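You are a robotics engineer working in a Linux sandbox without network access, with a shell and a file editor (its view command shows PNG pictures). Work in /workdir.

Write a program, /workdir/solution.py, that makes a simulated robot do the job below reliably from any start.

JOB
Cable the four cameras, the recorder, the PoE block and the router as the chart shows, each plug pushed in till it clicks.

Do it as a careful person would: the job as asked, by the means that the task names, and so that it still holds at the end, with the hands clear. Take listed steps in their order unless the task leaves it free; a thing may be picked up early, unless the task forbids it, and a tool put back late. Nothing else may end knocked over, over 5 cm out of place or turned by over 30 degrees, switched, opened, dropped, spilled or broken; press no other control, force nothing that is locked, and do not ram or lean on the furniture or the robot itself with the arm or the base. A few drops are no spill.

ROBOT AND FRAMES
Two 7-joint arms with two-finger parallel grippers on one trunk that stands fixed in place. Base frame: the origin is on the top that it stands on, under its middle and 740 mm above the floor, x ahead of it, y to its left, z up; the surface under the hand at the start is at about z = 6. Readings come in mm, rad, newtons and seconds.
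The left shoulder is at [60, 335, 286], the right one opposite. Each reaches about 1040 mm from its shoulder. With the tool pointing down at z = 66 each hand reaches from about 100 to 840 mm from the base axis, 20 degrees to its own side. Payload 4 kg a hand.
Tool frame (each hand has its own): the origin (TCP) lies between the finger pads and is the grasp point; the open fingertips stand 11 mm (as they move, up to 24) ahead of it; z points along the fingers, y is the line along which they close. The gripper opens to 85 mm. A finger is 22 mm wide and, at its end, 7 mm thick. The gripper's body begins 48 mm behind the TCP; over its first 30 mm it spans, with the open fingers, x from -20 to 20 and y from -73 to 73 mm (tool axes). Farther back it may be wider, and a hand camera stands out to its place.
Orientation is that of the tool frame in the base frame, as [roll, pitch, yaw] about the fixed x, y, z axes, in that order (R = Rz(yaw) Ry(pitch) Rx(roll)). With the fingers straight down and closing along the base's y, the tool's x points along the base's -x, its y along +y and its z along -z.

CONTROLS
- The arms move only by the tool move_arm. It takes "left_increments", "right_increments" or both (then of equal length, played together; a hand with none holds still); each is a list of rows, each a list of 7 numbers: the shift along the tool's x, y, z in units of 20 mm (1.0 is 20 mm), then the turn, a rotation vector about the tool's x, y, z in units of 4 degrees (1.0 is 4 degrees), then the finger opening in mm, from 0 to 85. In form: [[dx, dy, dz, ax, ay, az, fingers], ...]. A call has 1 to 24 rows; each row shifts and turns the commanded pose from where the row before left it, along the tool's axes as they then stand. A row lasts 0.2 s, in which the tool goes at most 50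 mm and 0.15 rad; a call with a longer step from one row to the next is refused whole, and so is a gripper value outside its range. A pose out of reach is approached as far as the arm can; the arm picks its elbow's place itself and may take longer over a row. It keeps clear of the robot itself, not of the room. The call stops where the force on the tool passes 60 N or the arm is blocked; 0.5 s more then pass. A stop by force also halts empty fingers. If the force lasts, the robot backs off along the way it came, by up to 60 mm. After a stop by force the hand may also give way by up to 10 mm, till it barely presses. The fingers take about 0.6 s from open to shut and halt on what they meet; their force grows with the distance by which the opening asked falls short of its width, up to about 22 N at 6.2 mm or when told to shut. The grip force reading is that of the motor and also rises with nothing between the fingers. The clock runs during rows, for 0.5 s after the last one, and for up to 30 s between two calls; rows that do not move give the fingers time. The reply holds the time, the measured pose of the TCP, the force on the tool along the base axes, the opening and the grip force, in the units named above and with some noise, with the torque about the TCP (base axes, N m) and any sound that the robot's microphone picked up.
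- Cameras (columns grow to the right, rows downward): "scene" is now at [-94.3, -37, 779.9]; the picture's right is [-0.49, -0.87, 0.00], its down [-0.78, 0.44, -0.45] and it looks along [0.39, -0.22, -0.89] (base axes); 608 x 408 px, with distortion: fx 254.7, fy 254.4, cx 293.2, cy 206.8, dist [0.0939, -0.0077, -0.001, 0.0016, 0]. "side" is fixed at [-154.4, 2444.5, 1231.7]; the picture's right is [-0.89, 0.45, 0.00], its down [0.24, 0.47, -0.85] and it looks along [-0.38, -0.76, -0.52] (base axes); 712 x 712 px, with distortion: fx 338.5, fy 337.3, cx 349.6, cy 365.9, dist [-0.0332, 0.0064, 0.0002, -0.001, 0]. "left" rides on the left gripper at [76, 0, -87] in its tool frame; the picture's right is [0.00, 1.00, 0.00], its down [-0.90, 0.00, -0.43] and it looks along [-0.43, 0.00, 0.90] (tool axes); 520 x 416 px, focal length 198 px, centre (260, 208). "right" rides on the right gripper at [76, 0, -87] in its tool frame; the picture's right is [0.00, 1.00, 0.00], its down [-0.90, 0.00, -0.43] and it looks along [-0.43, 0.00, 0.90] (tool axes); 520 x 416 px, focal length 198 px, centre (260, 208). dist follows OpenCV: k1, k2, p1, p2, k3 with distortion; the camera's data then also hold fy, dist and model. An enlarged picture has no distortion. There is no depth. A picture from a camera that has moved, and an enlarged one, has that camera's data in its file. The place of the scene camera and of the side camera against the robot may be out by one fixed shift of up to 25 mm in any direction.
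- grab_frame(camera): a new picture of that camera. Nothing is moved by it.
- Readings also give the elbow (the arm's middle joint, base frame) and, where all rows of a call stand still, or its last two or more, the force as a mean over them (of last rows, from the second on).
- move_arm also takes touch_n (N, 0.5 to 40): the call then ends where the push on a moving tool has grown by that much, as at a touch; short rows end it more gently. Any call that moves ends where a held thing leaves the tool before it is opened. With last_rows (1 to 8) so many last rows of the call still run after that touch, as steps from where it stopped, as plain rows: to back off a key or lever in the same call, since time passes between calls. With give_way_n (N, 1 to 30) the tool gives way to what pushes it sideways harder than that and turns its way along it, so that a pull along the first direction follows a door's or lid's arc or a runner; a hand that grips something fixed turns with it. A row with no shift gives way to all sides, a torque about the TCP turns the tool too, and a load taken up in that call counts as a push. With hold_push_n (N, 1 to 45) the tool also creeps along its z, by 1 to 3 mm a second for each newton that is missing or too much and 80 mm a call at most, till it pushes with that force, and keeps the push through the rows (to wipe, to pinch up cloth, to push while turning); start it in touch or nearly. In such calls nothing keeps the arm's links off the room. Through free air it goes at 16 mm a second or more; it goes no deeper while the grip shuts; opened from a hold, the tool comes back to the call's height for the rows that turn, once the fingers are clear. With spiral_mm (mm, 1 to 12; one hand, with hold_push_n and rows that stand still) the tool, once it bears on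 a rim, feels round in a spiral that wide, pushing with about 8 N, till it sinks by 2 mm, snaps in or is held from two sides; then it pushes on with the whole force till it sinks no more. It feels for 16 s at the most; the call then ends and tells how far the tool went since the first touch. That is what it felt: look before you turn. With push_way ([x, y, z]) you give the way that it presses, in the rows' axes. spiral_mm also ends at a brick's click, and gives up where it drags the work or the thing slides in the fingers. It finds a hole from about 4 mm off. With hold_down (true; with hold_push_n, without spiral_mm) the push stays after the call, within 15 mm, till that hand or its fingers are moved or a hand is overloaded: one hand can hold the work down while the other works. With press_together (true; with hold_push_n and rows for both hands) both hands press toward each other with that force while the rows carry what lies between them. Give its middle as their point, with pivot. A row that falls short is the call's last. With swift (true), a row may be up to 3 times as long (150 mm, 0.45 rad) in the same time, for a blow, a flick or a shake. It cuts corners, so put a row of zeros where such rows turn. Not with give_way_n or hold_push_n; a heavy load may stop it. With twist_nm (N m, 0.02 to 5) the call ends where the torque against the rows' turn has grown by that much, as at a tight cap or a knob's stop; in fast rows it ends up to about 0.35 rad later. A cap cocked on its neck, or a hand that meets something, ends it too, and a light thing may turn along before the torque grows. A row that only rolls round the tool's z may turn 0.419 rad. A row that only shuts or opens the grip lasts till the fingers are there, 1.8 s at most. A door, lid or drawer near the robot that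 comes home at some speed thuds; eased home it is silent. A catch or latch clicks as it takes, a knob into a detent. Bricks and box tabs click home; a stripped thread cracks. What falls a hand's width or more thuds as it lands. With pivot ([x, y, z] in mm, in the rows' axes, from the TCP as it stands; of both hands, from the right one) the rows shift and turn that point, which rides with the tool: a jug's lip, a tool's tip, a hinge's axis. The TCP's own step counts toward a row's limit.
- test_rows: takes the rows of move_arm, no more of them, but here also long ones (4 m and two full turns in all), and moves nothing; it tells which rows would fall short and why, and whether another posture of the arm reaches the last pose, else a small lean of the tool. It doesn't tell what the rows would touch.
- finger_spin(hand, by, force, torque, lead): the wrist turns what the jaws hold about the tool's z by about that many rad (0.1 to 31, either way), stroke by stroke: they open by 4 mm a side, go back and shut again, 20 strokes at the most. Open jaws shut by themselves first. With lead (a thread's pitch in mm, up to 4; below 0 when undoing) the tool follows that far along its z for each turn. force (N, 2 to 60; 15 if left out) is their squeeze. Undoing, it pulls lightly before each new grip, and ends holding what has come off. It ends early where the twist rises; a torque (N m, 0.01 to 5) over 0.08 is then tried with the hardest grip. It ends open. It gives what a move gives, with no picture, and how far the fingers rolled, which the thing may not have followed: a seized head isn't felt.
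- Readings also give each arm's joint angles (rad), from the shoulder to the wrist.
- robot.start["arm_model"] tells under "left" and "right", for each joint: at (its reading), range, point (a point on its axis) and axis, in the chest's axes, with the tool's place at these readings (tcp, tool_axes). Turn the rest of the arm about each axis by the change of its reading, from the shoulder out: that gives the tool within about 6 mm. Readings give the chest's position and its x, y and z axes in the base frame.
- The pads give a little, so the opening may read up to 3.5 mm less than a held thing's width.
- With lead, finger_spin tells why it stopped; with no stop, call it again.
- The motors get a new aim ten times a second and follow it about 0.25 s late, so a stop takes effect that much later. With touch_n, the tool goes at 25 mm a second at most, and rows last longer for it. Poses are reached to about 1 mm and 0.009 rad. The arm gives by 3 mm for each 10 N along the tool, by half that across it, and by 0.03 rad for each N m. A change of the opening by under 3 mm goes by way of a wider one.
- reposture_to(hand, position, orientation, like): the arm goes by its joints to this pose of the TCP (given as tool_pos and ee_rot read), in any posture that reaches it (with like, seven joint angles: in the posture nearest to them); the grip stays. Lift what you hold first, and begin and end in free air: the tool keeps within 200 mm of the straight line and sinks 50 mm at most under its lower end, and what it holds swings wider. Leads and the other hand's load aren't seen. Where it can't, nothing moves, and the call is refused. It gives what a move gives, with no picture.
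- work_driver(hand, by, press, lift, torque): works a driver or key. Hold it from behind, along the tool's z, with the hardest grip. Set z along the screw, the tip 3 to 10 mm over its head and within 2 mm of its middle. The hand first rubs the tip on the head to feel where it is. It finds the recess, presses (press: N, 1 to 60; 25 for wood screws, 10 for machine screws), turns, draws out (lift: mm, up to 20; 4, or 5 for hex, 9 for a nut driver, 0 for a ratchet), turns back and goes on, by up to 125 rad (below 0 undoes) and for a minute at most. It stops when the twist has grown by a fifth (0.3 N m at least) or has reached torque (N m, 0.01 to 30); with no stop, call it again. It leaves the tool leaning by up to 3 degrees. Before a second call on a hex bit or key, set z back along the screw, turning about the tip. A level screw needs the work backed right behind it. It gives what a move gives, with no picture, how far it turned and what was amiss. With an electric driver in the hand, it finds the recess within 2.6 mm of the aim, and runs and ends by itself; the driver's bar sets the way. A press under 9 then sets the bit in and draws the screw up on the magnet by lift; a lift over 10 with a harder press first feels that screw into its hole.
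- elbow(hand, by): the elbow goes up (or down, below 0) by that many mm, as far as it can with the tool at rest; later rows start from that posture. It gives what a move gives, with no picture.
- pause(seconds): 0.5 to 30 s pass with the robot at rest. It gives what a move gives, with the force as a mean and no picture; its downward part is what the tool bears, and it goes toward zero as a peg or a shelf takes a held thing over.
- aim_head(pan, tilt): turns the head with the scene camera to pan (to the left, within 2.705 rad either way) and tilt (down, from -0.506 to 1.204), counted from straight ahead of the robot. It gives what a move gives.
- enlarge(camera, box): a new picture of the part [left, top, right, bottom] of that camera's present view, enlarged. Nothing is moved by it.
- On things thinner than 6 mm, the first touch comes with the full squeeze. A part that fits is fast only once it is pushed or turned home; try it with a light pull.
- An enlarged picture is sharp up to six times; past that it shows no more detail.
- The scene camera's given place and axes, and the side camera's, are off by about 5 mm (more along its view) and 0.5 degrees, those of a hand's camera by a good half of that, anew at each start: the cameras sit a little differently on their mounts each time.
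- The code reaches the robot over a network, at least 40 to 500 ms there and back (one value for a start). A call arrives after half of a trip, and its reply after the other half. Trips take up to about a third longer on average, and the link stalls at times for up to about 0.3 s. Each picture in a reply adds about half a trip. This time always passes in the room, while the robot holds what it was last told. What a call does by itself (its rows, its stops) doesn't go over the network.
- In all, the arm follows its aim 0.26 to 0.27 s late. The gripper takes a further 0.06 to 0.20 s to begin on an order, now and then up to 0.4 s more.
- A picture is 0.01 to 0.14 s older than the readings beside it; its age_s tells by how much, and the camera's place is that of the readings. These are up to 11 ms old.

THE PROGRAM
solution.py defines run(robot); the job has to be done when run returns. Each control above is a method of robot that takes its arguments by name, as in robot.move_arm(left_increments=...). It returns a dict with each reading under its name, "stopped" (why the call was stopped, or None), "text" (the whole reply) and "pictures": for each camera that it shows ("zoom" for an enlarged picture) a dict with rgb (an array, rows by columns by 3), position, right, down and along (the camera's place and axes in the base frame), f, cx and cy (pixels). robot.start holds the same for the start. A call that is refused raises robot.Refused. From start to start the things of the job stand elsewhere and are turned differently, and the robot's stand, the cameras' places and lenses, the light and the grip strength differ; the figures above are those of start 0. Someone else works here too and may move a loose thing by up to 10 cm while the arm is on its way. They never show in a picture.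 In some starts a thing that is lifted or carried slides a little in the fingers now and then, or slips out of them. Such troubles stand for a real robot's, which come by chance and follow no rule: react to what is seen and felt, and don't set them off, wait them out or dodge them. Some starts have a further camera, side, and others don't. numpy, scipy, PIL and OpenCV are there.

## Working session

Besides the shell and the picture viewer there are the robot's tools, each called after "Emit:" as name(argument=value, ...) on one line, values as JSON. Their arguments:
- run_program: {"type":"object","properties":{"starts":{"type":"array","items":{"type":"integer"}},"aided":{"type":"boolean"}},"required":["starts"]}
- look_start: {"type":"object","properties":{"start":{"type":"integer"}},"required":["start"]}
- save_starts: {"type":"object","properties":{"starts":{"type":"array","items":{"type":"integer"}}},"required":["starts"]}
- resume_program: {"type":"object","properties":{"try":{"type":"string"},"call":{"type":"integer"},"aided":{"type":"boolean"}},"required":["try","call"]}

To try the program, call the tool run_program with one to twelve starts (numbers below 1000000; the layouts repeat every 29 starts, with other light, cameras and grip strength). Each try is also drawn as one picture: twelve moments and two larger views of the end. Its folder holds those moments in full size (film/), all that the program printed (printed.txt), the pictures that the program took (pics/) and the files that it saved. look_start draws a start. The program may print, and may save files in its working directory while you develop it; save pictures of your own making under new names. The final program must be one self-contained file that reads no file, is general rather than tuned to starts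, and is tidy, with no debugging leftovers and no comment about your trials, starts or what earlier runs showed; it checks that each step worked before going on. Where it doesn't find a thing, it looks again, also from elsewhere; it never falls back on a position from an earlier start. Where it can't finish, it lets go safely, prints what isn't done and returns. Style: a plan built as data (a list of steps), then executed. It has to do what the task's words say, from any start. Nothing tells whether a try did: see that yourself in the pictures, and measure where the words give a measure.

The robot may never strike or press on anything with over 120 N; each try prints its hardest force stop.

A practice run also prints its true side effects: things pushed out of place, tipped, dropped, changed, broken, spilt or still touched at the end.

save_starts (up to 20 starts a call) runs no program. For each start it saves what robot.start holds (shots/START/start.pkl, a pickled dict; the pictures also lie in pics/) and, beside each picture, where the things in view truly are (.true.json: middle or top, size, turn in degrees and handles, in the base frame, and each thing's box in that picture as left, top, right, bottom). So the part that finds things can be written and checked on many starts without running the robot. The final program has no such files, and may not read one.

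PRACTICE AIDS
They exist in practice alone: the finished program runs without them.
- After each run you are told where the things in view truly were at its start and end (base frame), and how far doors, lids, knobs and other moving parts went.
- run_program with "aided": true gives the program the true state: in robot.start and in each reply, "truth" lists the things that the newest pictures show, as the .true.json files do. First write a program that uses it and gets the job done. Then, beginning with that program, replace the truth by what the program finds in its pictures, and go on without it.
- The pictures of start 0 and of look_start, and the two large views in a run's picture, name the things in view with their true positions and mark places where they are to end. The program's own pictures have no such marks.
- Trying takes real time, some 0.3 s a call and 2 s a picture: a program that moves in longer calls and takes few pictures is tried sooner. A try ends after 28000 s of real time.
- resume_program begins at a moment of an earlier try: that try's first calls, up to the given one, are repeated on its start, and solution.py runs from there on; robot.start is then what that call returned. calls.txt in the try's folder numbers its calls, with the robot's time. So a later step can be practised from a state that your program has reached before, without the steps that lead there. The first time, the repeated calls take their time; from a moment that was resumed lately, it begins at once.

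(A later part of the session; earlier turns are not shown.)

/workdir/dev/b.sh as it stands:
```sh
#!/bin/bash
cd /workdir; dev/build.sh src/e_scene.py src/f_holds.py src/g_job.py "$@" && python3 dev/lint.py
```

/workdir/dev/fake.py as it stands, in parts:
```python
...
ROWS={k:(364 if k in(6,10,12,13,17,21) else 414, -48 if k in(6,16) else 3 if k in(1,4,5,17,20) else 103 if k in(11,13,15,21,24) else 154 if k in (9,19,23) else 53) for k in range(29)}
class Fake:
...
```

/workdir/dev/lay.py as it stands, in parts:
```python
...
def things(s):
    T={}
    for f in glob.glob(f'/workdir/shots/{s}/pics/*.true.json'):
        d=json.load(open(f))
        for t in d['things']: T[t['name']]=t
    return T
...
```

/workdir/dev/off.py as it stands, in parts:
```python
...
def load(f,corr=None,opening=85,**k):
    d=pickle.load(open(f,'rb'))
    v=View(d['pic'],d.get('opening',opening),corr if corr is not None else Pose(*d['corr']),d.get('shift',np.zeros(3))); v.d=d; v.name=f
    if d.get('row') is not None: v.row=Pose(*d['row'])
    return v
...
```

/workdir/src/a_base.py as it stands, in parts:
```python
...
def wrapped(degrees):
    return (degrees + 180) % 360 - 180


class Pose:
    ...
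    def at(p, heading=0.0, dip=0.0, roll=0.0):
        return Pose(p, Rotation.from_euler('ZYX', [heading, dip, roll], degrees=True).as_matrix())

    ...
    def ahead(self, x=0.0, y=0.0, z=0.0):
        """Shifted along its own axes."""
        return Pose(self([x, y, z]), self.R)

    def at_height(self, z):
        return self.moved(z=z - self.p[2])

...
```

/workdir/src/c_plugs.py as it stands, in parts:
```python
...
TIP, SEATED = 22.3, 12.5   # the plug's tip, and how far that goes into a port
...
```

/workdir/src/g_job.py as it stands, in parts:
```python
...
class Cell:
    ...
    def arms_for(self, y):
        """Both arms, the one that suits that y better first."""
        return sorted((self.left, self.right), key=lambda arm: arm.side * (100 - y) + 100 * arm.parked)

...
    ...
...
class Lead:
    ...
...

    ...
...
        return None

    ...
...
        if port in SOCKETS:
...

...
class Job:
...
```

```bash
        """Finds the row of devices, and learns how each hand's camera sits."""
        arms = self.left, self.right
        for heading in (0, 25, -25):
            if all(arm.row is None for arm in arms):
                self.row = find_row([arm.look(arm.pose([0, 0, 200]), 2000) for arm in arms])
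            note('row', self.row)  #dev
            try:
                for arm in arms:
                    if arm.row is None:
                        arm.other.park()
                        arm.learn_camera()
                return
            except Trouble as trouble:
                note('TROUBLE', trouble)  #dev
                for arm in arms:
                    arm.travel(arm.pose.at_height(350), hand_at((450, 200 * arm.side - 50, 350), heading))
        raise Trouble('the recorder was not found')

    def survey(self, y):
        """Looks down on the bench in front of the row, about that y along it."""
        middle = self.row([-130, np.clip(y, -480, 200), 0])
        arm = self.arms_for(middle[1])[0]
        arm.other.park()
        arm.travel(arm.pose.at_height(max(arm.pose.p[2], 150)), hand_at(middle + (45, 0, 290)), opening=85)
        view = arm.look(middle, 500)
        keep(view, 'survey')  #dev
        return Scene(view, self.row, middle[:2] - (190, 250), middle[:2] + (190, 250), 1.0)

    def free(self, arm):
        """Puts down what a hand holds, a plug well before the ports, and lifts the hand clear."""
        with suppress(Trouble):
            if arm.load is not None:
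                ahead = self.row.inverse()(arm.pose(arm.load.p))[0] + 60
                if arm.reading('opening') < 17 and ahead > 1:
                    arm.nudge(arm.pose.moved(x=-ahead), force=6)
                put_down(arm, 5.5)
        with suppress(Trouble):
            if arm.pose.p[2] < 70 or arm.load is not None:
                let_go(arm)

    @contextmanager
    def attempt(self):
        """Lets go safely if what is tried goes wrong."""
        try:
            yield
        except Trouble as trouble:
            note('TROUBLE', trouble)  #dev
            self.free(self.right)
            self.free(self.left)


# ---------------------------------------------------------------- the two kinds of port

def plug_in(cell, arm, colour, name):
    """Pushes the held plug into a device's port."""
    def sight():
        port = arm.row * Pose(PORTS[name])
        arm.move(tip_to(arm, Port(port), -10))
        seen, score = OPENING.fit([see_held(arm, colour)], port, (0, 2.5, 2.5, 0, 0, 0), (1.0, 0.6))
        note('opening', port.inverse() * seen, score)  #dev
        return Port(seen if score > 0.4 else port)

    push_in(arm, sight)
    cell.seated.add(name)
    let_go(arm)


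class Socket:
    """A bullet camera's loose socket, which the left hand handles."""

    def __init__(self, cell, name):
        self.cell, self.name, self.holder = cell, name, cell.left

    def find(self):
        """A view of the socket, its pose, and the other socket's if that shows."""
        arm, row = self.holder, self.cell.row
        for x, y, heading in ((95, 90, 0), (60, 130, -25), (60, 60, 25)):
            arm.travel(arm.pose.at_height(max(arm.pose.p[2], 190)), hand_at(row([x, y, 190]), heading), opening=85)
            view = arm.look(row([80, 90, 20]), 300)
            keep(view, 'sockets')  #dev
            sockets = find_sockets(view, row)
            if self.name in sockets:
                return view, sockets.pop(self.name), next(iter(sockets.values()), None)
        raise Trouble(f'the socket of {self.name} was not found')

    def take(self, view, socket, other, place, shut):
        """Grips the socket in a way that lets the hand take it to the place."""
        def route(lean):
            hand = socket * socket_hold(lean)
            return [hand.ahead(z=-140), hand.ahead(z=-50), hand, hand.moved(z=30), place.moved(z=30) * socket_hold(lean),
                    place * socket_hold(lean), place * socket_hold(HOLDER_LEAN + 6)]

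        def in_the_way(along):
            body = np.abs(socket.inverse()(other(grid((0, 32), (-11, 12)))) - (14 + along, 0, 0))
            return ((body[:, 0] < 13) & (np.abs(body[:, 1] - 19) < 5.5)).sum() + abs(along) / 10

        arm = self.holder
        leans = (28, 20, 10) if self.cell.row.inverse()(socket.p)[0] > 125 else (10, 0, 20, 28)
        lean = next((lean for lean in leans if arm.can(route(lean))), leans[0])
        arm.travel(route(lean)[0], then=route(lean)[1:], opening=34)
        if not arm.nudge(route(lean)[1], force=5):
            raise Trouble(f'the way to the socket of {self.name} is blocked')
        views = [view, arm.look(socket(LABEL), 90)]
        keep(views[1], 'socket')  #dev
        socket, score = SOCKET.fit(views, socket, (6, 4, 8, 15, 15, 10), (1.5, 0.8))
        note('socket near', self.cell.row.inverse() * socket, score, 'lean', lean)  #dev
        if score < 0.4:
            raise Trouble(f'the socket of {self.name} is no longer where it was seen')
        socket = socket.level().at_height(socket.p[2] if socket.p[2] > SOCKET_AXIS + 2 else SOCKET_AXIS)
        along = 0 if other is None else min((0, 32, -30), key=in_the_way)
        note('along', along)  #dev
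        take(arm, socket, Grip(socket_hold(lean), 30, 21, 3), shut, along)
        arm.load = Pose(arm.load.p * (1, 0, 1), socket_hold(lean).R.T)
        return socket

    def draw_to(self, goal, force):
        """Draws the held socket to the goal, giving its cable slack where that catches."""
        for _ in range(3):
            if self.holder.nudge(goal * self.holder.load.inverse(), force=force):
                return
            self.holder.nudge(self.holder.pose.moved(x=35, z=10), force=10)
        raise Trouble(f"the cable of {self.name} is caught")

    def untangle(self):
        """Draws the socket forward if the other one's cable lies across its opening; tells whether it lay free."""
        self.cell.right.park()
        view, socket, other = self.find()
        if other is None or np.linalg.norm(other(45 * X) - socket.p) > 25:
            return True
        place = self.cell.row * Pose((8, 62, SOCKET_AXIS))
        socket = self.take(view, socket, other, place, shut=0)
        carry(self.holder, [socket.moved(z=12)])
        self.draw_to(place.moved(z=16), force=18)
        keep(self.holder.look(place.p, 200), 'parted')  #dev
        put_down(self.holder, SOCKET_AXIS)
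        let_go(self.holder)
        return False

    def places(self, other, scene, colour):
        """The places to hold the socket at, those clear of the other socket and of the leads first."""
        def crowding(place):
            leads = scene.covered(place, (-45, 30), (-17, 18), but=colour) / 10
            if other is None:
                return leads
            taken = other(grid((-45 if self.cell.seated & SOCKETS else 0, 60), (0, 1)))
            return leads - min(32, np.linalg.norm(place(grid((-20, 30), (0, 1)))[:, None] - taken, axis=2).min())

        ys = (70, 87, 102)[::1 if self.name == 'camera C' else -1]
        return sorted((self.cell.row * Pose((SOCKET_PLACE[0], y, SOCKET_AXIS)) for y in ys), key=crowding)

    def hold(self, scene, colour):
        """Holds the socket on the bench, facing forward, with the hand leaning out of the plug's way."""
        arm = self.holder
        view, socket, other = self.find()
        places = self.places(other, scene, colour)
        socket = self.take(view, socket, other, places[0], shut=17.5)   # loosely, so that it can swivel in the fingers
        carry(arm, [socket.moved(z=35)])
        for place in places:
            self.draw_to(place.moved(z=30), force=7)
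            height = put_down(arm, SOCKET_AXIS)
            note('landed', self.cell.row.inverse() * arm.pose * arm.load, arm.reading('contact_force'))  #dev
            if height < SOCKET_AXIS + 3:
                break
            arm.nudge(arm.aim.moved(z=25), force=8)
        else:
            raise Trouble(f'the socket of {self.name} found no flat place')
        socket = arm.aim * arm.load
        leans = np.linspace(lean_of(arm.load), HOLDER_LEAN, 7)[1:]
        if not arm.nudge(*(socket * socket_hold(lean) for lean in leans), force=12, mm=12):
            raise Trouble(f'the hand could not lean over the socket of {self.name}')
        self.flatten()
        note('pressed', socket.inverse() * arm.pose * socket_hold(HOLDER_LEAN).inverse(), arm.reading('contact_force'))  #dev
        arm.load = arm.pose.inverse() * socket.at_height(SOCKET_AXIS)
        arm.grip(0)
        self.see()

    def flatten(self):
        """Presses the socket, which has tipped with the hand, flat on the bench."""
        for _ in range(7):
            self.holder.move(self.holder.aim.moved(z=-1.5), mm=1, rest=3)
            note('   press', self.holder.pose.p[2], self.holder.reading('contact_force'))  #dev
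            if self.holder.reading('contact_force')[2] > 9:
                break
        self.holder.move(self.holder.aim.moved(z=1.5), mm=1, rest=3)

    def see(self):
        """Measures how the socket lies in the holder's fingers; gives the view."""
        holder = self.holder
        expected = (holder.pose * holder.load).level().at_height(SOCKET_AXIS)
        view = holder.look(expected([-5, 0, 5]), 85)
        keep(view, 'holder', load=(holder.load.p, holder.load.R))  #dev
        socket, score = SOCKET.fit([view], expected, (9, 2, 0, 0, 0, 4), (1.5, 0.7))
        socket, share = SOCKET.refine([view], socket, socket, (3, 3, 0.01, 0.01, 0.01, 2))
        front = (socket.inverse() * holder.pose)([11, 0, fingertips(21)])[0]
        note('socket held', expected.inverse() * socket, score, share, 'front', front)  #dev
        if score < 0.4 or front < -2.5 or not 18.5 < holder.reading('opening') < 23.5:
            raise Trouble(f'the socket of {self.name} does not sit well in the fingers')
        holder.load = holder.pose.inverse() * socket
        return view

    def sight(self, arm, colour):
        """The socket's port by the plug hand's readings: the holder sees how far it is, the plug hand how high."""
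        holder = self.holder
        arm.move(tip_to(arm, Port(holder.pose * holder.load), -9))
        behind, above = see_held(arm, colour), self.see()
        plug, latch = arm.pose * arm.load, with_latch(Pattern(), 1.0)
        seen, score = latch.fit([above], plug, (6, 4, 0, 0, 0, 0), (1.2, 0.6))
        seen, share = latch.refine([above], seen, seen, (3, 3, 0.01, 0.01, 0.01, 0.5))
        note('plug from holder', plug.inverse() * seen, score, share)  #dev
        port = (holder.pose * holder.load).moved(*(plug(TIP * X) - seen(TIP * X)) * (score > 0.3))
        seen, score = NOTCH.fit([behind], port.moved(z=2), (0, 2, 5, 0, 0, 0), (0.8, 0.5))
        note('notch', port.inverse() * seen, score)  #dev
        return Port(seen if score > 0.45 else port, holder)

    def join(self, arm, colour, scene):
        """Pushes the plug that the arm holds into the socket, and lays the two where the other socket has room."""
        for tries_left in (2, 1, 0):
            try:
                self.hold(scene, colour)
                break
            except Trouble as trouble:
                note('TROUBLE', trouble)  #dev
                if not tries_left:
                    raise
                self.cell.free(self.holder)
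        socket = self.holder.pose * self.holder.load
        carry(arm, [socket.ahead(-TIP - 45, 0, 30), socket.ahead(-TIP - 10)])
        push_in(arm, lambda: self.sight(arm, colour))
        self.cell.seated.add(self.name)
        let_go(self.holder)
        self.holder.move(self.holder.aim.moved(z=100))
        if not SOCKETS <= self.cell.seated:
            y = self.cell.row.inverse()(socket.p)[1]
            arm.nudge(arm.aim.moved(z=12), arm.aim.moved(x=4, y=(52 if y < 90 else 125) - y, z=12), force=7)
            put_down(arm, SOCKET_AXIS)
        let_go(arm)


# ---------------------------------------------------------------- a lead on its way

HANG = 320   # a lead that is held this high by one plug hangs clear of the bench
PORT_LEANS, RELAY_LEANS = (0, -10, 12), (0, -12, 15, -25, 28)
PLUG_LINE = np.outer([-30, -18, -5, 8], X)

Trip = namedtuple('Trip', 'arm lean way')
Pick = namedtuple('Pick', 'cost plug port by_boot trip')   # with no trip to its port, the plug is only laid elsewhere


def lifted(start, goal):
    """A plug's way when its whole lead goes along, which keeps its shape if it goes straight up and straight down."""
    turned = Pose(start.p, goal.R).moved(x=min(0, goal.p[0] - start.p[0]))
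    return [pose.level().at_height(HANG) for pose in (start, turned, goal)] + [goal]


def swung(start, goal, swing):
    """A plug's way low over the bench, turning by swing, and down to the goal."""
    return [Pose.at(start.p + (goal.p - start.p) * u, start.heading + swing * u, goal.angles[1] * u).at_height(70)
            for u in np.linspace(0, 1, 2 + int(abs(swing) / 60))] + [goal]


def looks_at(plug, lean):
    """The hand's poses for a look from above and one from behind."""
    return [hand_at(plug.level()([55, 0, 0]), plug.heading, min(lean, 0)).at_height(128),
            (plug.level() * plug_hold(lean)).moved(z=45)]


class Lead:
    def __init__(self, cell, colour):
        self.cell, self.colour, self.ports = cell, colour, CHART[colour]
        self.home = np.mean([place_of(port)[1] for port in self.ports])
        self.last_seen = self.home   # where along the row its loose plugs lay
        self.tried = []

    @property
    def open_ports(self):
        return [port for port in self.ports if port not in self.cell.seated]

    @property
    def anchor(self):
        """The port that one end is in already, if any."""
        return next((self.cell.port(port) for port in self.ports if port in self.cell.seated), None)

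    def side(self, port):
        """On which side of the plug for that port the other one lies: 1 for its left."""
        return -1 if port == self.ports[0] else 1

    def is_due(self, port):
        """A loose socket gets its plug last, for it couldn't hold the lead in place."""
        return port not in SOCKETS or self.anchor is not None

    # ------------------------------------------------------------ finding it

    def is_anchored_at(self, point):
        ports = [self.cell.port(port) for port in self.ports if port in self.cell.seated - SOCKETS]
        return any((np.abs(port.inverse()(point)[:2]) < (45, 9)).all() for port in ports)

    def loose_plugs(self, scene):
        """(score, pose) for the plugs that still lack their ports."""
        return [(score, plug) for score, plug in scene.plugs(self.colour)
                if score > 0.5 or not self.is_anchored_at(plug(BOOT * X))][:len(self.open_ports)]

    def look_for(self):
        """The scene about the lead's ports, the scene that shows the lead best, and its loose plugs in that."""
        centres, sights = [self.home, self.last_seen, *sorted(TILES, key=lambda y: abs(y - self.last_seen))], []
        while centres:
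            y = centres.pop(0)
            if any(abs(y - scene.y) < 90 for _, scene, _ in sights):
                continue
            scene = self.cell.survey(y)
            plugs = self.loose_plugs(scene)
            note('plugs', self.colour, [(round(float(score), 2), self.cell.row.inverse() * plug) for score, plug in plugs])  #dev
            ys = [self.cell.row.inverse()(plug.p)[1] for score, plug in plugs if score > PLAIN]
            sights.append(((len(ys), scene.lead(self.colour).sum()), scene, plugs))
            if ys:
                self.last_seen = np.mean(ys)
                if len(ys) == len(self.open_ports) and abs(self.last_seen - y) < 160 or abs(self.last_seen - y) < 90:
                    break
                centres = [self.last_seen]
        return sights[0][1], *max(sights, key=lambda sight: sight[0])[1:]

    def port_for(self, scene, plug, others):
        if self.anchor is not None:
            return self.open_ports[0]
        left = plug.inverse()(others[0].p)[1] < others[0].inverse()(plug.p)[1] if others else scene.is_left(self.colour, plug)
        return self.ports[not left]

    # ------------------------------------------------------------ choosing what to do

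    def swing(self, plug, port):
        """How far the plug is to turn on its way, so that the lead ends without a loop."""
        heading = wrapped(plug.heading - self.cell.row.heading)
        if self.anchor is None:
            return -heading
        bent = 90 if plug.p[1] > self.anchor.p[1] else 270
        return (0 if port == self.ports[0] else 360) - (bent + wrapped(heading - bent))

    def other_plug(self, port):
        """Where the other plug comes to lie, seen from the one for that port, when the lead is lowered by that."""
        return Pose((-13, 110 * self.side(port), 0))

    def landing(self, scene, port):
        """A cost, and the spot before a port at which the lead can be lowered with its other plug lying free."""
        room, spots = scene.room(but=self.colour), []
        for back, aside in itertools.product((10, 40, 70), (-25, 0, 25, 50)):
            spot = self.cell.port(port).ahead(-TIP - 10 - back, aside * self.side(port)).at_height(45)
            clear = scene.plan.value(room, (spot * self.other_plug(port))(PLUG_LINE)).min()
            spots.append((max(0, 26 - clear) / 9 + (back + abs(aside)) / 80, spot))
        return min(spots, key=lambda entry: entry[0])

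    def trip(self, plug, way, arms, leans):
        """How the plug can be picked up and taken along the way, or None."""
        for arm, lean in sorted(itertools.product(arms, leans), key=lambda hand: 20 * arms.index(hand[0]) + abs(hand[1])):
            if arm.can([*looks_at(plug, lean), *(pose * plug_hold(lean) for pose in (lying(plug), *way))]):
                return Trip(arm, lean, way)
        return None

    def way_to(self, plug, port, landing):
        """The plug's way from the bench to a stop before its port, and then into that."""
        inside = self.cell.port(port).ahead(SEATED - TIP)
        stop = self.cell.row * STANDBY if port in SOCKETS else inside.ahead(-SEATED - 10)
        way = [*lifted(plug, landing), stop] if self.anchor is None else swung(plug, stop, self.swing(plug, port))
        return [*way, inside]

    def trip_to(self, plug, port, landing):
        way = self.way_to(plug, port, landing)
        if port in SOCKETS:
            return self.trip(plug, way, [self.cell.right], [JOIN_LEAN])
        return self.trip(plug, way, self.cell.arms_for((plug.p[1] + way[-1].p[1]) / 2), PORT_LEANS)

    def picks(self, home, scene, plugs):
        """The ways to get hold of the lead, each with a cost."""
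        for score, plug in plugs:
            port = self.port_for(scene, plug, [other for sure, other in plugs if other is not plug and sure > PLAIN])
            doubt, trip = 3 * (score < PLAIN), None
            cost, landing = self.landing(home, port) if self.anchor is None else (0, None)
            if self.is_due(port):
                trip = self.trip_to(plug, port, landing)
            grip = trip and boot_grip(scene, plug, self.colour, trip.lean)
            if grip:
                yield Pick(doubt + cost + grip.cost + abs(trip.lean) / 20 * (port in PORTS), plug, port, True, trip)
            elif grip := boot_grip(scene, plug, self.colour, 0):
                yield Pick(doubt + 4 + grip.cost, plug, port, True, trip)
            yield Pick(doubt + 7.5, plug, port, False, None)
        for end in scene.cable_ends(self.colour):
            if self.anchor is None or np.linalg.norm(end.p - self.anchor.p) > 50:
                yield Pick(12, end, self.port_for(scene, end, []), False, None)

    def choose(self, picks):
        """The cheapest pick, shunning what was tried in vain."""
        def cost(pick):
            return pick.cost + 4 * sum(np.linalg.norm(pick.plug.p - old.plug.p) < 15 and pick.by_boot == old.by_boot
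                                       for old in self.tried)

        pick = min(picks, key=cost, default=None)
        if pick is None:
            raise Trouble(f'the {self.colour} lead was not found')
        note('pick', cost(pick), pick.port, self.cell.row.inverse() * pick.plug, pick.by_boot, pick.trip and (pick.trip.arm.name, pick.trip.lean))  #dev
        self.tried.append(pick)
        return pick

    # ------------------------------------------------------------ doing it

    def look_down(self, plug, trip):
        """The scene close around a plug."""
        arm, (above, behind) = trip.arm, looks_at(plug, trip.lean)
        arm.other.park()
        arm.travel(arm.pose.at_height(max(arm.pose.p[2], 150)), above.at_height(150), above, opening=28,
                   then=[behind, *(pose * plug_hold(trip.lean) for pose in (lying(plug), *trip.way))])
        middle = plug([-20, 0, 0])
        view = arm.look(middle, 210)
        keep(view, 'above_' + self.colour, guess=(plug.p, plug.R))  #dev
        return Scene(view, self.cell.row, middle[:2] - 85, middle[:2] + 85, 0.5)

    def inspect(self, scene, plug, trip):
        """Looks at a plug from behind as well; gives its pose, and whether its latch is up."""
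        near = [pose for _, pose in scene.plugs(self.colour) if np.linalg.norm(pose.p - plug.p) < 25
                and abs(wrapped(pose.heading - plug.heading)) < 30]
        if not near:
            raise Trouble(f'the {self.colour} plug is no longer where it was seen')
        trip.arm.move(looks_at(near[0], trip.lean)[1], rest=1)
        views = [scene.view, trip.arm.look(near[0].p, 90)]
        keep(views[1], 'behind_' + self.colour, guess=(near[0].p, near[0].R))  #dev
        pattern = plug_pattern(self.colour, 1.2)
        plug, score = pattern.fit(views, near[0].moved(z=3), (5, 4, 6, 15, 15, 8), (1.5, 0.7))
        plug, share = pattern.refine(views, plug, plug, (5, 5, 5, 10, 10, 10))
        latch = with_latch(Pattern(), 1.2).scores(views, plug, np.zeros((1, 6)), 0.7)[0]
        note('inspect', self.colour, self.cell.row.inverse() * plug, score, share, latch)  #dev
        return plug, latch > 0.25

    def advance(self):
        """Takes a loose plug into its port, or else to a place from which that can be done."""
        note('ADVANCE', self.colour, self.open_ports, 'call', getattr(self.cell, 'n', 0))  #dev
        home, wide, plugs = self.look_for()
        _, plug, port, by_boot, direct = self.choose(self.picks(home, wide, plugs))
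        trip = direct or self.trip(plug, [], self.cell.arms_for(plug.p[1]), RELAY_LEANS)
        if trip is None:
            raise Trouble(f'no hand reaches the {self.colour} plug')
        scene = self.look_down(plug, trip)
        if by_boot:
            plug, by_boot = self.inspect(scene, plug, trip)
        grip = by_boot and direct and boot_grip(scene, plug, self.colour, trip.lean)
        note('grip', grip and grip[1:])  #dev
        if not grip:
            kinds = (boot_grip, cable_grip) if by_boot else (cable_grip,)
            self.relay(trip.arm, wide, plug, port, (kind(scene, plug, self.colour, lean) for kind in kinds for lean in RELAY_LEANS))
            return
        self.fetch(trip, plug, grip, port)
        if port in SOCKETS:
            Socket(self.cell, port).join(trip.arm, self.colour, home)
        else:
            plug_in(self.cell, trip.arm, self.colour, port)
        note('SEATED', self.colour, port)  #dev

    def fetch(self, trip, plug, grip, port):
        """Picks a plug up and brings it to the stop before its port."""
        arm = trip.arm
        take(arm, lying(plug), grip)
        carry(arm, [lying(plug).moved(z=25)])
        see_held(arm, self.colour)
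        if port in SOCKETS and lean_of(arm.load) < JOIN_LEAN - 6:
            raise Trouble(f'the {self.colour} plug has turned in the fingers')
        note('way', self.cell.row.inverse() * trip.way[-3])  #dev
        carry(arm, trip.way[:-1])
        self.last_seen = self.home

    def relay(self, arm, scene, plug, port, grips):
        """Moves a plug to a clear place, from which the lead can be taken to its ports."""
        start = lying(plug)
        grip = next((grip for grip in grips if grip and arm.can([start.moved(z=45) * grip.hold, start * grip.hold])), None)
        if grip is None:
            raise Trouble(f'the {self.colour} lead offers no grip')
        drawn = start.ahead(-40 if grip.width < 13 else 0, 0, 4)   # a covered plug first slides out from under
        for spot in self.clear_spots(scene, plug, port):
            over = spot.moved(z=20)
            way = lifted(drawn, over) if self.anchor is None else swung(drawn, over, wrapped(spot.heading - start.heading))
            route = [pose * grip.hold for pose in (start.moved(z=45), start, drawn, *way, spot)]
            if arm.can(route) and (self.anchor is None or self.trip_to(spot, port, None)):
                break
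        else:
            raise Trouble(f'there is no clear place for the {self.colour} plug')
        note('RELAY', grip.opening, grip.width, 'to', self.cell.row.inverse() * spot)  #dev
        arm.travel(route[0], then=route[1:])
        take(arm, start, grip)
        carry(arm, [start.moved(z=4), drawn, *way])
        self.last_seen = self.cell.row.inverse()(spot.p)[1]
        put_down(arm, 5.5)
        let_go(arm)

    def clear_spots(self, scene, plug, port):
        """Poses at which the plug would lie free, the best for its way to the port first."""
        room, goal, anchor = scene.room(but=self.colour), self.cell.port(port).ahead(-75), self.anchor
        points = scene.plan.points[::12, ::12].reshape(-1, 3)
        points = points[np.abs(self.cell.row.inverse()(points)[:, 0] + 120) < 75]
        if anchor is not None:
            points = points[np.abs(np.linalg.norm(points - anchor([-60, 0, 0]), axis=1) - 125) < 75]
        line = PLUG_LINE if anchor is not None else np.vstack([PLUG_LINE, self.other_plug(port)(PLUG_LINE)])
        spots, chosen = [], []
        for part in (1, 0.7, 0.4):
            facing = Pose.at((0, 0, 0), plug.heading + np.clip(self.swing(plug, port) * part, -130, 130))
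            clear = scene.plan.value(room, points[:, None] + facing(line)).min(1)
            worth = np.minimum(clear, 28) - np.linalg.norm(points - goal.p, axis=1) / 12 + 4 * part
            spots += [(value, facing.moved(*point)) for value, point in zip(worth, points)]
        for _, spot in sorted(spots, key=lambda entry: -entry[0]):
            if all(np.linalg.norm(spot.p - other.p) + abs(wrapped(spot.heading - other.heading)) > 45 for other in chosen):
                chosen.append(spot)
                yield spot
                if len(chosen) == 25:
                    return


# ---------------------------------------------------------------- the plan

Step = namedtuple('Step', 'action arguments')

# A loose lead in the row's frame: its left and right boot (None if hidden), its points, and how much of others lies on it.
Lie = namedtuple('Lie', 'boots points under')


def loop_of(colour):
    """Roughly where a lead lies once both its plugs are in."""
    left, right = (place_of(port)[1] for port in CHART[colour])
    around = np.linspace(0, np.pi, 60)
    depth = np.sqrt(180 ** 2 - (0.6 * (left - right)) ** 2)
    return np.column_stack([-depth * np.sqrt(np.abs(np.sin(around))), right + (left - right) * np.cos(around / 2) ** 2])


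def hindrance(lies, colour, earlier):
    """How hard a lead is to deal with when the earlier ones are plugged in and the rest still lie loose."""
    later = set(CHART) - earlier - {colour}
    cost = 100 * (colour == 'red' and 'orange' in later)   # camera C's cable may lie on camera B's
    if colour not in lies:
        return cost + len(later)
    loose = [lies[other] for other in later if other in lies]
    clutter = np.vstack([[(FAR, FAR)], *map(loop_of, earlier), *(lie.points for lie in loose)])
    left, right = (1 if boot is None else np.clip((26 - np.linalg.norm(clutter - boot, axis=1).min()) / 16, 0, 1)
                   for boot in lies[colour].boots)
    cost += 5 * min(left, right) + min(sum(lies[colour].under[other] for other in later) / 12, 2)
    if CHART[colour][0] in SOCKETS:
        before_sockets = any(((lie.points[:, 0] > -55) & (np.abs(lie.points[:, 1] - 86) < 35)).any() for lie in loose)
        cost += 3 * right + 4 * before_sockets + 1.5 * ('white' in later)
    return cost


class Job:
    def __init__(self, robot):
        self.cell = Cell(robot)
        self.leads = {colour: Lead(self.cell, colour) for colour in CHART}

    def see_leads(self):
        """How each lead lies, from the view that shows it best."""
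        lies, ranks, to_row = {}, {}, self.cell.row.inverse()
        for y in TILES:
            scene = self.cell.survey(y)
            for colour, lead in self.leads.items():
                plugs = [plug for score, plug in scene.plugs(colour)[:2] if score > PLAIN]
                boots = {lead.port_for(scene, plug, [other for other in plugs if other is not plug]): to_row(plug(BOOT * X))[:2]
                         for plug in plugs}
                middle = np.mean([boot[1] for boot in boots.values()] or y)
                if (len(boots), -abs(middle - y)) > ranks.get(colour, (0, 0)):
                    ranks[colour], lead.last_seen = (len(boots), -abs(middle - y)), middle
                    lies[colour] = Lie([boots.get(port) for port in lead.ports],
                                       to_row(scene.plan.points[scene.lead(colour)])[::7, :2], scene.lying_on(colour))
        return lies

    def make_plan(self):
        """The steps: the leads in the order that hinders least, a look over the work, and what is left."""
        lies = self.see_leads()
        costs = {(colour, earlier): hindrance(lies, colour, earlier) for colour in CHART for count in range(len(CHART))
                 for earlier in map(frozenset, itertools.combinations(set(CHART) - {colour}, count))}
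        order = min(itertools.permutations(CHART),
                    key=lambda order: sum(costs[colour, frozenset(order[:i])] for i, colour in enumerate(order)))
        note('PLAN', [(colour, round(float(costs[colour, frozenset(order[:i])]), 1)) for i, colour in enumerate(order)])  #dev
        steps = [Step(self.connect, (colour, 9)) for colour in order]
        steps.insert(order.index('orange'), Step(self.untangle, ('camera C',)))
        steps += [Step(self.check, (y,)) for y in TILES]
        return steps + [Step(self.connect, (colour, 6)) for colour in order]

    def untangle(self, name):
        for _ in range(4):
            note('UNTANGLE')  #dev
            with self.cell.attempt():
                if Socket(self.cell, name).untangle():
                    return

    def connect(self, colour, attempts):
        for _ in range(attempts):
            if self.leads[colour].open_ports:
                with self.cell.attempt():
                    self.leads[colour].advance()

    def check(self, y):
        """Takes back each port about that y which is empty while a plug of its lead lies loose."""
        with self.cell.attempt():
            scene = self.cell.survey(y)
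            for colour, ports in CHART.items():
                empty = {port for port in ports if port in PORTS and scene.is_empty(self.cell.port(port), colour)}
                if empty & self.cell.seated: note('EMPTY', colour, empty)  #dev
                if empty & self.cell.seated and any(score > 0.5 for score, _ in scene.plugs(colour)):
                    self.cell.seated -= empty


CAP = 2300  #dev
def run(robot):
    job = Job(robot)
    try:
        job.cell.learn()
        for step in job.make_plan():
            step.action(*step.arguments)
    except Trouble as trouble:
        print(trouble)
    for arm in (job.cell.left, job.cell.right):
        job.cell.free(arm)
        with suppress(Trouble):
            arm.park()
    missing = [f'{colour} to {port}' for colour, lead in job.leads.items() for port in lead.open_ports]
    note('END', missing)  #dev
    print('not done: ' + ', '.join(missing) if missing else 'all plugs are in')
E
sed -i 's/^from collections import namedtuple/from collections import namedtuple\nfrom contextlib import contextmanager, suppress/' src/a_base.py; dev/b.sh; python3 --version
```

```text
undefined set()
unused defs set()
unknown self/arm attrs set()
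unused globals set()
Python 3.13.15
```

```bash
cd /workdir; python3 - <<'E'
def sub(f,a,b):
    s=open(f).read(); assert s.count(a)==1,(f,a,s.count(a)); open(f,'w').write(s.replace(a,b))
sub('src/g_job.py',"""            sights.append(((len(ys), scene.lead(self.colour).sum()), scene, plugs))
            if ys:
""","""            area = scene.lead(self.colour).sum()
            sights.append(((area > 600, len(ys), area), scene, plugs))
            if ys and area > 600:
""")
E
dev/b.sh
cat > dev/t_reach.py <<'E'
exec(open('/workdir/dev/fake.py').read())
for p in('f_holds','g_job'): exec(compile(open(f'/workdir/src/{p}.py').read(),p,'exec'))
def note(*a): pass
sys.path.insert(0,'/workdir/dev'); from lay import things
import time
rows=pickle.load(open('/workdir/dev/rows.pkl','rb'))
def mk(k):
    r=Fake(k); r.start.update(r.r); j=Job(r); j.cell.row=Pose.at((*ROWS[k],0)); return j
def plugs_of(k,c):
    T=things(k); pl=[T.get(f'{w} {c} patch plug') for w in('first','second')]
    if None in pl:
        t=T.get(f'{c} patch lead')
        if not t: return None
        P=np.array(t['corners'])[:,:2]; P=P[np.argsort(-P[:,0])]; f=P[:2]; b=P[2:4] if len(P)==4 else P[-2:]
        if len(P)==8: f=P[[0,2]]; b=P[[4,6]]
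        d=f.mean(0)-b.mean(0); h=np.degrees(np.arctan2(d[1],d[0])); ps=[Pose.at((*p,5),h).ahead(45) for p in f]
    else: ps=[Pose.at((*p['centre'][:2],5),wrapped(2*(pl[0]['yaw']+90))/2) for p in pl]
    return sorted(ps,key=lambda p:-p.p[1])
if __name__=='__main__':
  for k in map(int,sys.argv[1:]):
    j=mk(k); c=j.cell; out=[]; t=time.time()
    for col,lead in j.leads.items():
        ps=plugs_of(k,col)
        if not ps: continue
        s=col[:3]+':'
        for plug,port in zip(ps,lead.ports):
            if not lead.is_due(port): s+=' -'; continue
            tr=lead.trip_to(plug,port,c.port(port).ahead(-TIP-20).at_height(45))
            if tr: s+=f' {tr.arm.name[0]}{tr.lean}'
            else:
                tr=lead.trip(plug,[],c.arms_for(plug.p[1]),RELAY_LEANS); s+=f' ({tr.arm.name[0]}{tr.lean})' if tr else ' XX'
        out.append(s)
    print(k,ROWS[k],' | '.join(out),round(time.time()-t),flush=True)
E
(python3 dev/t_reach.py $(seq 0 2 28) > v/r0.txt 2>&1 &) ; python3 dev/t_reach.py $(seq 1 2 27) > v/r1.txt 2>&1; sleep 15; cat v/r0.txt v/r1.txt | sort -n
```

```text
undefined set()
unused defs set()
unknown self/arm attrs set()
unused globals set()
0 (414, 53) whi: l0 r0 | ora: - r0 | red: - r-10 | bla: r0 XX | pin: r0 r0 | pur: r0 r0 10
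1 (414, 3) whi: r0 r0 | ora: - r0 | red: - r0 | bla: r0 XX | pin: r-10 r0 | pur: r0 r-10 15
2 (414, 53) whi: l0 r0 | ora: - r0 | red: - r-10 | bla: (r-12) (r0) | pin: r0 r0 | pur: r0 r-10 13
3 (414, 53) whi: l0 r0 | ora: - r0 | red: - r0 | bla: r0 r0 | pin: r0 r0 | pur: r0 r0 8
4 (414, 3) whi: l0 r0 | ora: - r0 | red: - r0 | bla: r-10 r0 | pin: r-10 r0 | pur: r0 r-10 10
5 (414, 3) whi: r0 (l-25) | ora: - r0 | red: - l0 | bla: (r-25) r-10 | pin: r0 r0 | pur: r0 r0 12
6 (364, -48) whi: r0 r0 | ora: - r0 | red: - r-10 | bla: (r0) r0 | pin: r-10 r0 | pur: r0 (r-12) 13
7 (414, 53) whi: l0 r0 | ora: - r0 | red: - r0 | bla: r0 XX | pin: r-10 (r-12) | pur: r0 r-10 13
8 (414, 53) whi: l0 r0 | ora: - r0 | red: - r0 | bla: r0 XX | pin: r0 r0 | pur: r0 r-10 11
9 (414, 154) whi: l0 l0 | ora: - r0 | red: - r0 | bla: (r-12) XX | pin: r0 r0 | pur: r0 r0 7
10 (364, 53) whi: l0 r0 | ora: - r0 | bla: (r-12) XX | pin: (r0) (r-12) | pur: r0 r-10 11
11 (414, 103) whi: l0 r0 | ora: - r0 | red: - r0 | bla: r0 r0 | pin: r0 r0 | pur: r0 r0 8
12 (364, 53) whi: l0 r0 | ora: - r0 | red: - r0 | bla: r-10 r-10 | pin: (r0) (r-12) | pur: r0 (r0) 11
13 (364, 103) whi: l0 r0 | ora: - r0 | red: - r0 | bla: r-10 XX | pin: r-10 (r-12) | pur: r0 r0 10
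14 (414, 53) whi: l0 r0 | ora: - l0 | red: - r0 | bla: r-10 XX | pin: r0 r0 | pur: r0 r-10 12
15 (414, 103) whi: l0 r0 | ora: - r0 | red: - r0 | pin: r-10 r-10 | pur: r0 r0 9
16 (414, -48) whi: r0 r0 | ora: - r0 | red: - r0 | bla: r0 XX | pin: r-10 (r-12) | pur: r0 r-10 17
17 (364, 3) whi: r0 r0 | ora: - r0 | red: - r-10 | pin: (r-12) r-10 | pur: r0 r-10 7
18 (414, 53) whi: l0 r0 | ora: - r0 | red: - r-10 | bla: (r-12) r0 | pin: r0 r-10 | pur: r0 r-10 12
19 (414, 154) whi: l0 l0 | ora: - l-10 | red: - r0 | bla: r0 r-10 | pin: r0 r0 | pur: r0 r0 5
20 (414, 3) whi: l0 r0 | ora: - r0 | red: - r0 | bla: r0 XX | pin: r0 r0 | pur: r0 r0 5
21 (364, 103) whi: l0 r0 | ora: - l0 | red: - r0 | bla: r-10 (r-12) | pin: (r0) (l0) | pur: r0 r0 9
22 (414, 53) whi: l0 r0 | ora: - r0 | red: - r0 | bla: (r-12) XX | pin: r0 r0 | pur: r0 r0 11
23 (414, 154) whi: l0 l0 | ora: - l-10 | red: - r0 | bla: (r-12) (r0) | pin: r0 r-10 | pur: r0 r0 10
24 (414, 103) whi: l0 r0 | ora: - l0 | red: - r0 | bla: r0 r0 | pin: r-10 r-10 | pur: r0 r0 10
25 (414, 53) whi: l0 r0 | ora: - l0 | red: - r0 | bla: r0 XX | pin: r0 r0 | pur: r0 r0 9
27 (414, 53) whi: l0 r0 | ora: - l0 | red: - r0 | bla: (r0) r0 | pin: r-10 r-10 | pur: r0 r0 14
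```

```bash
cd /workdir; sed -i 's/^CAP = .*/CAP = 650  #dev/' src/g_job.py; dev/b.sh
```

```text
undefined set()
unused defs set()
unknown self/arm attrs set()
unused globals set()
```

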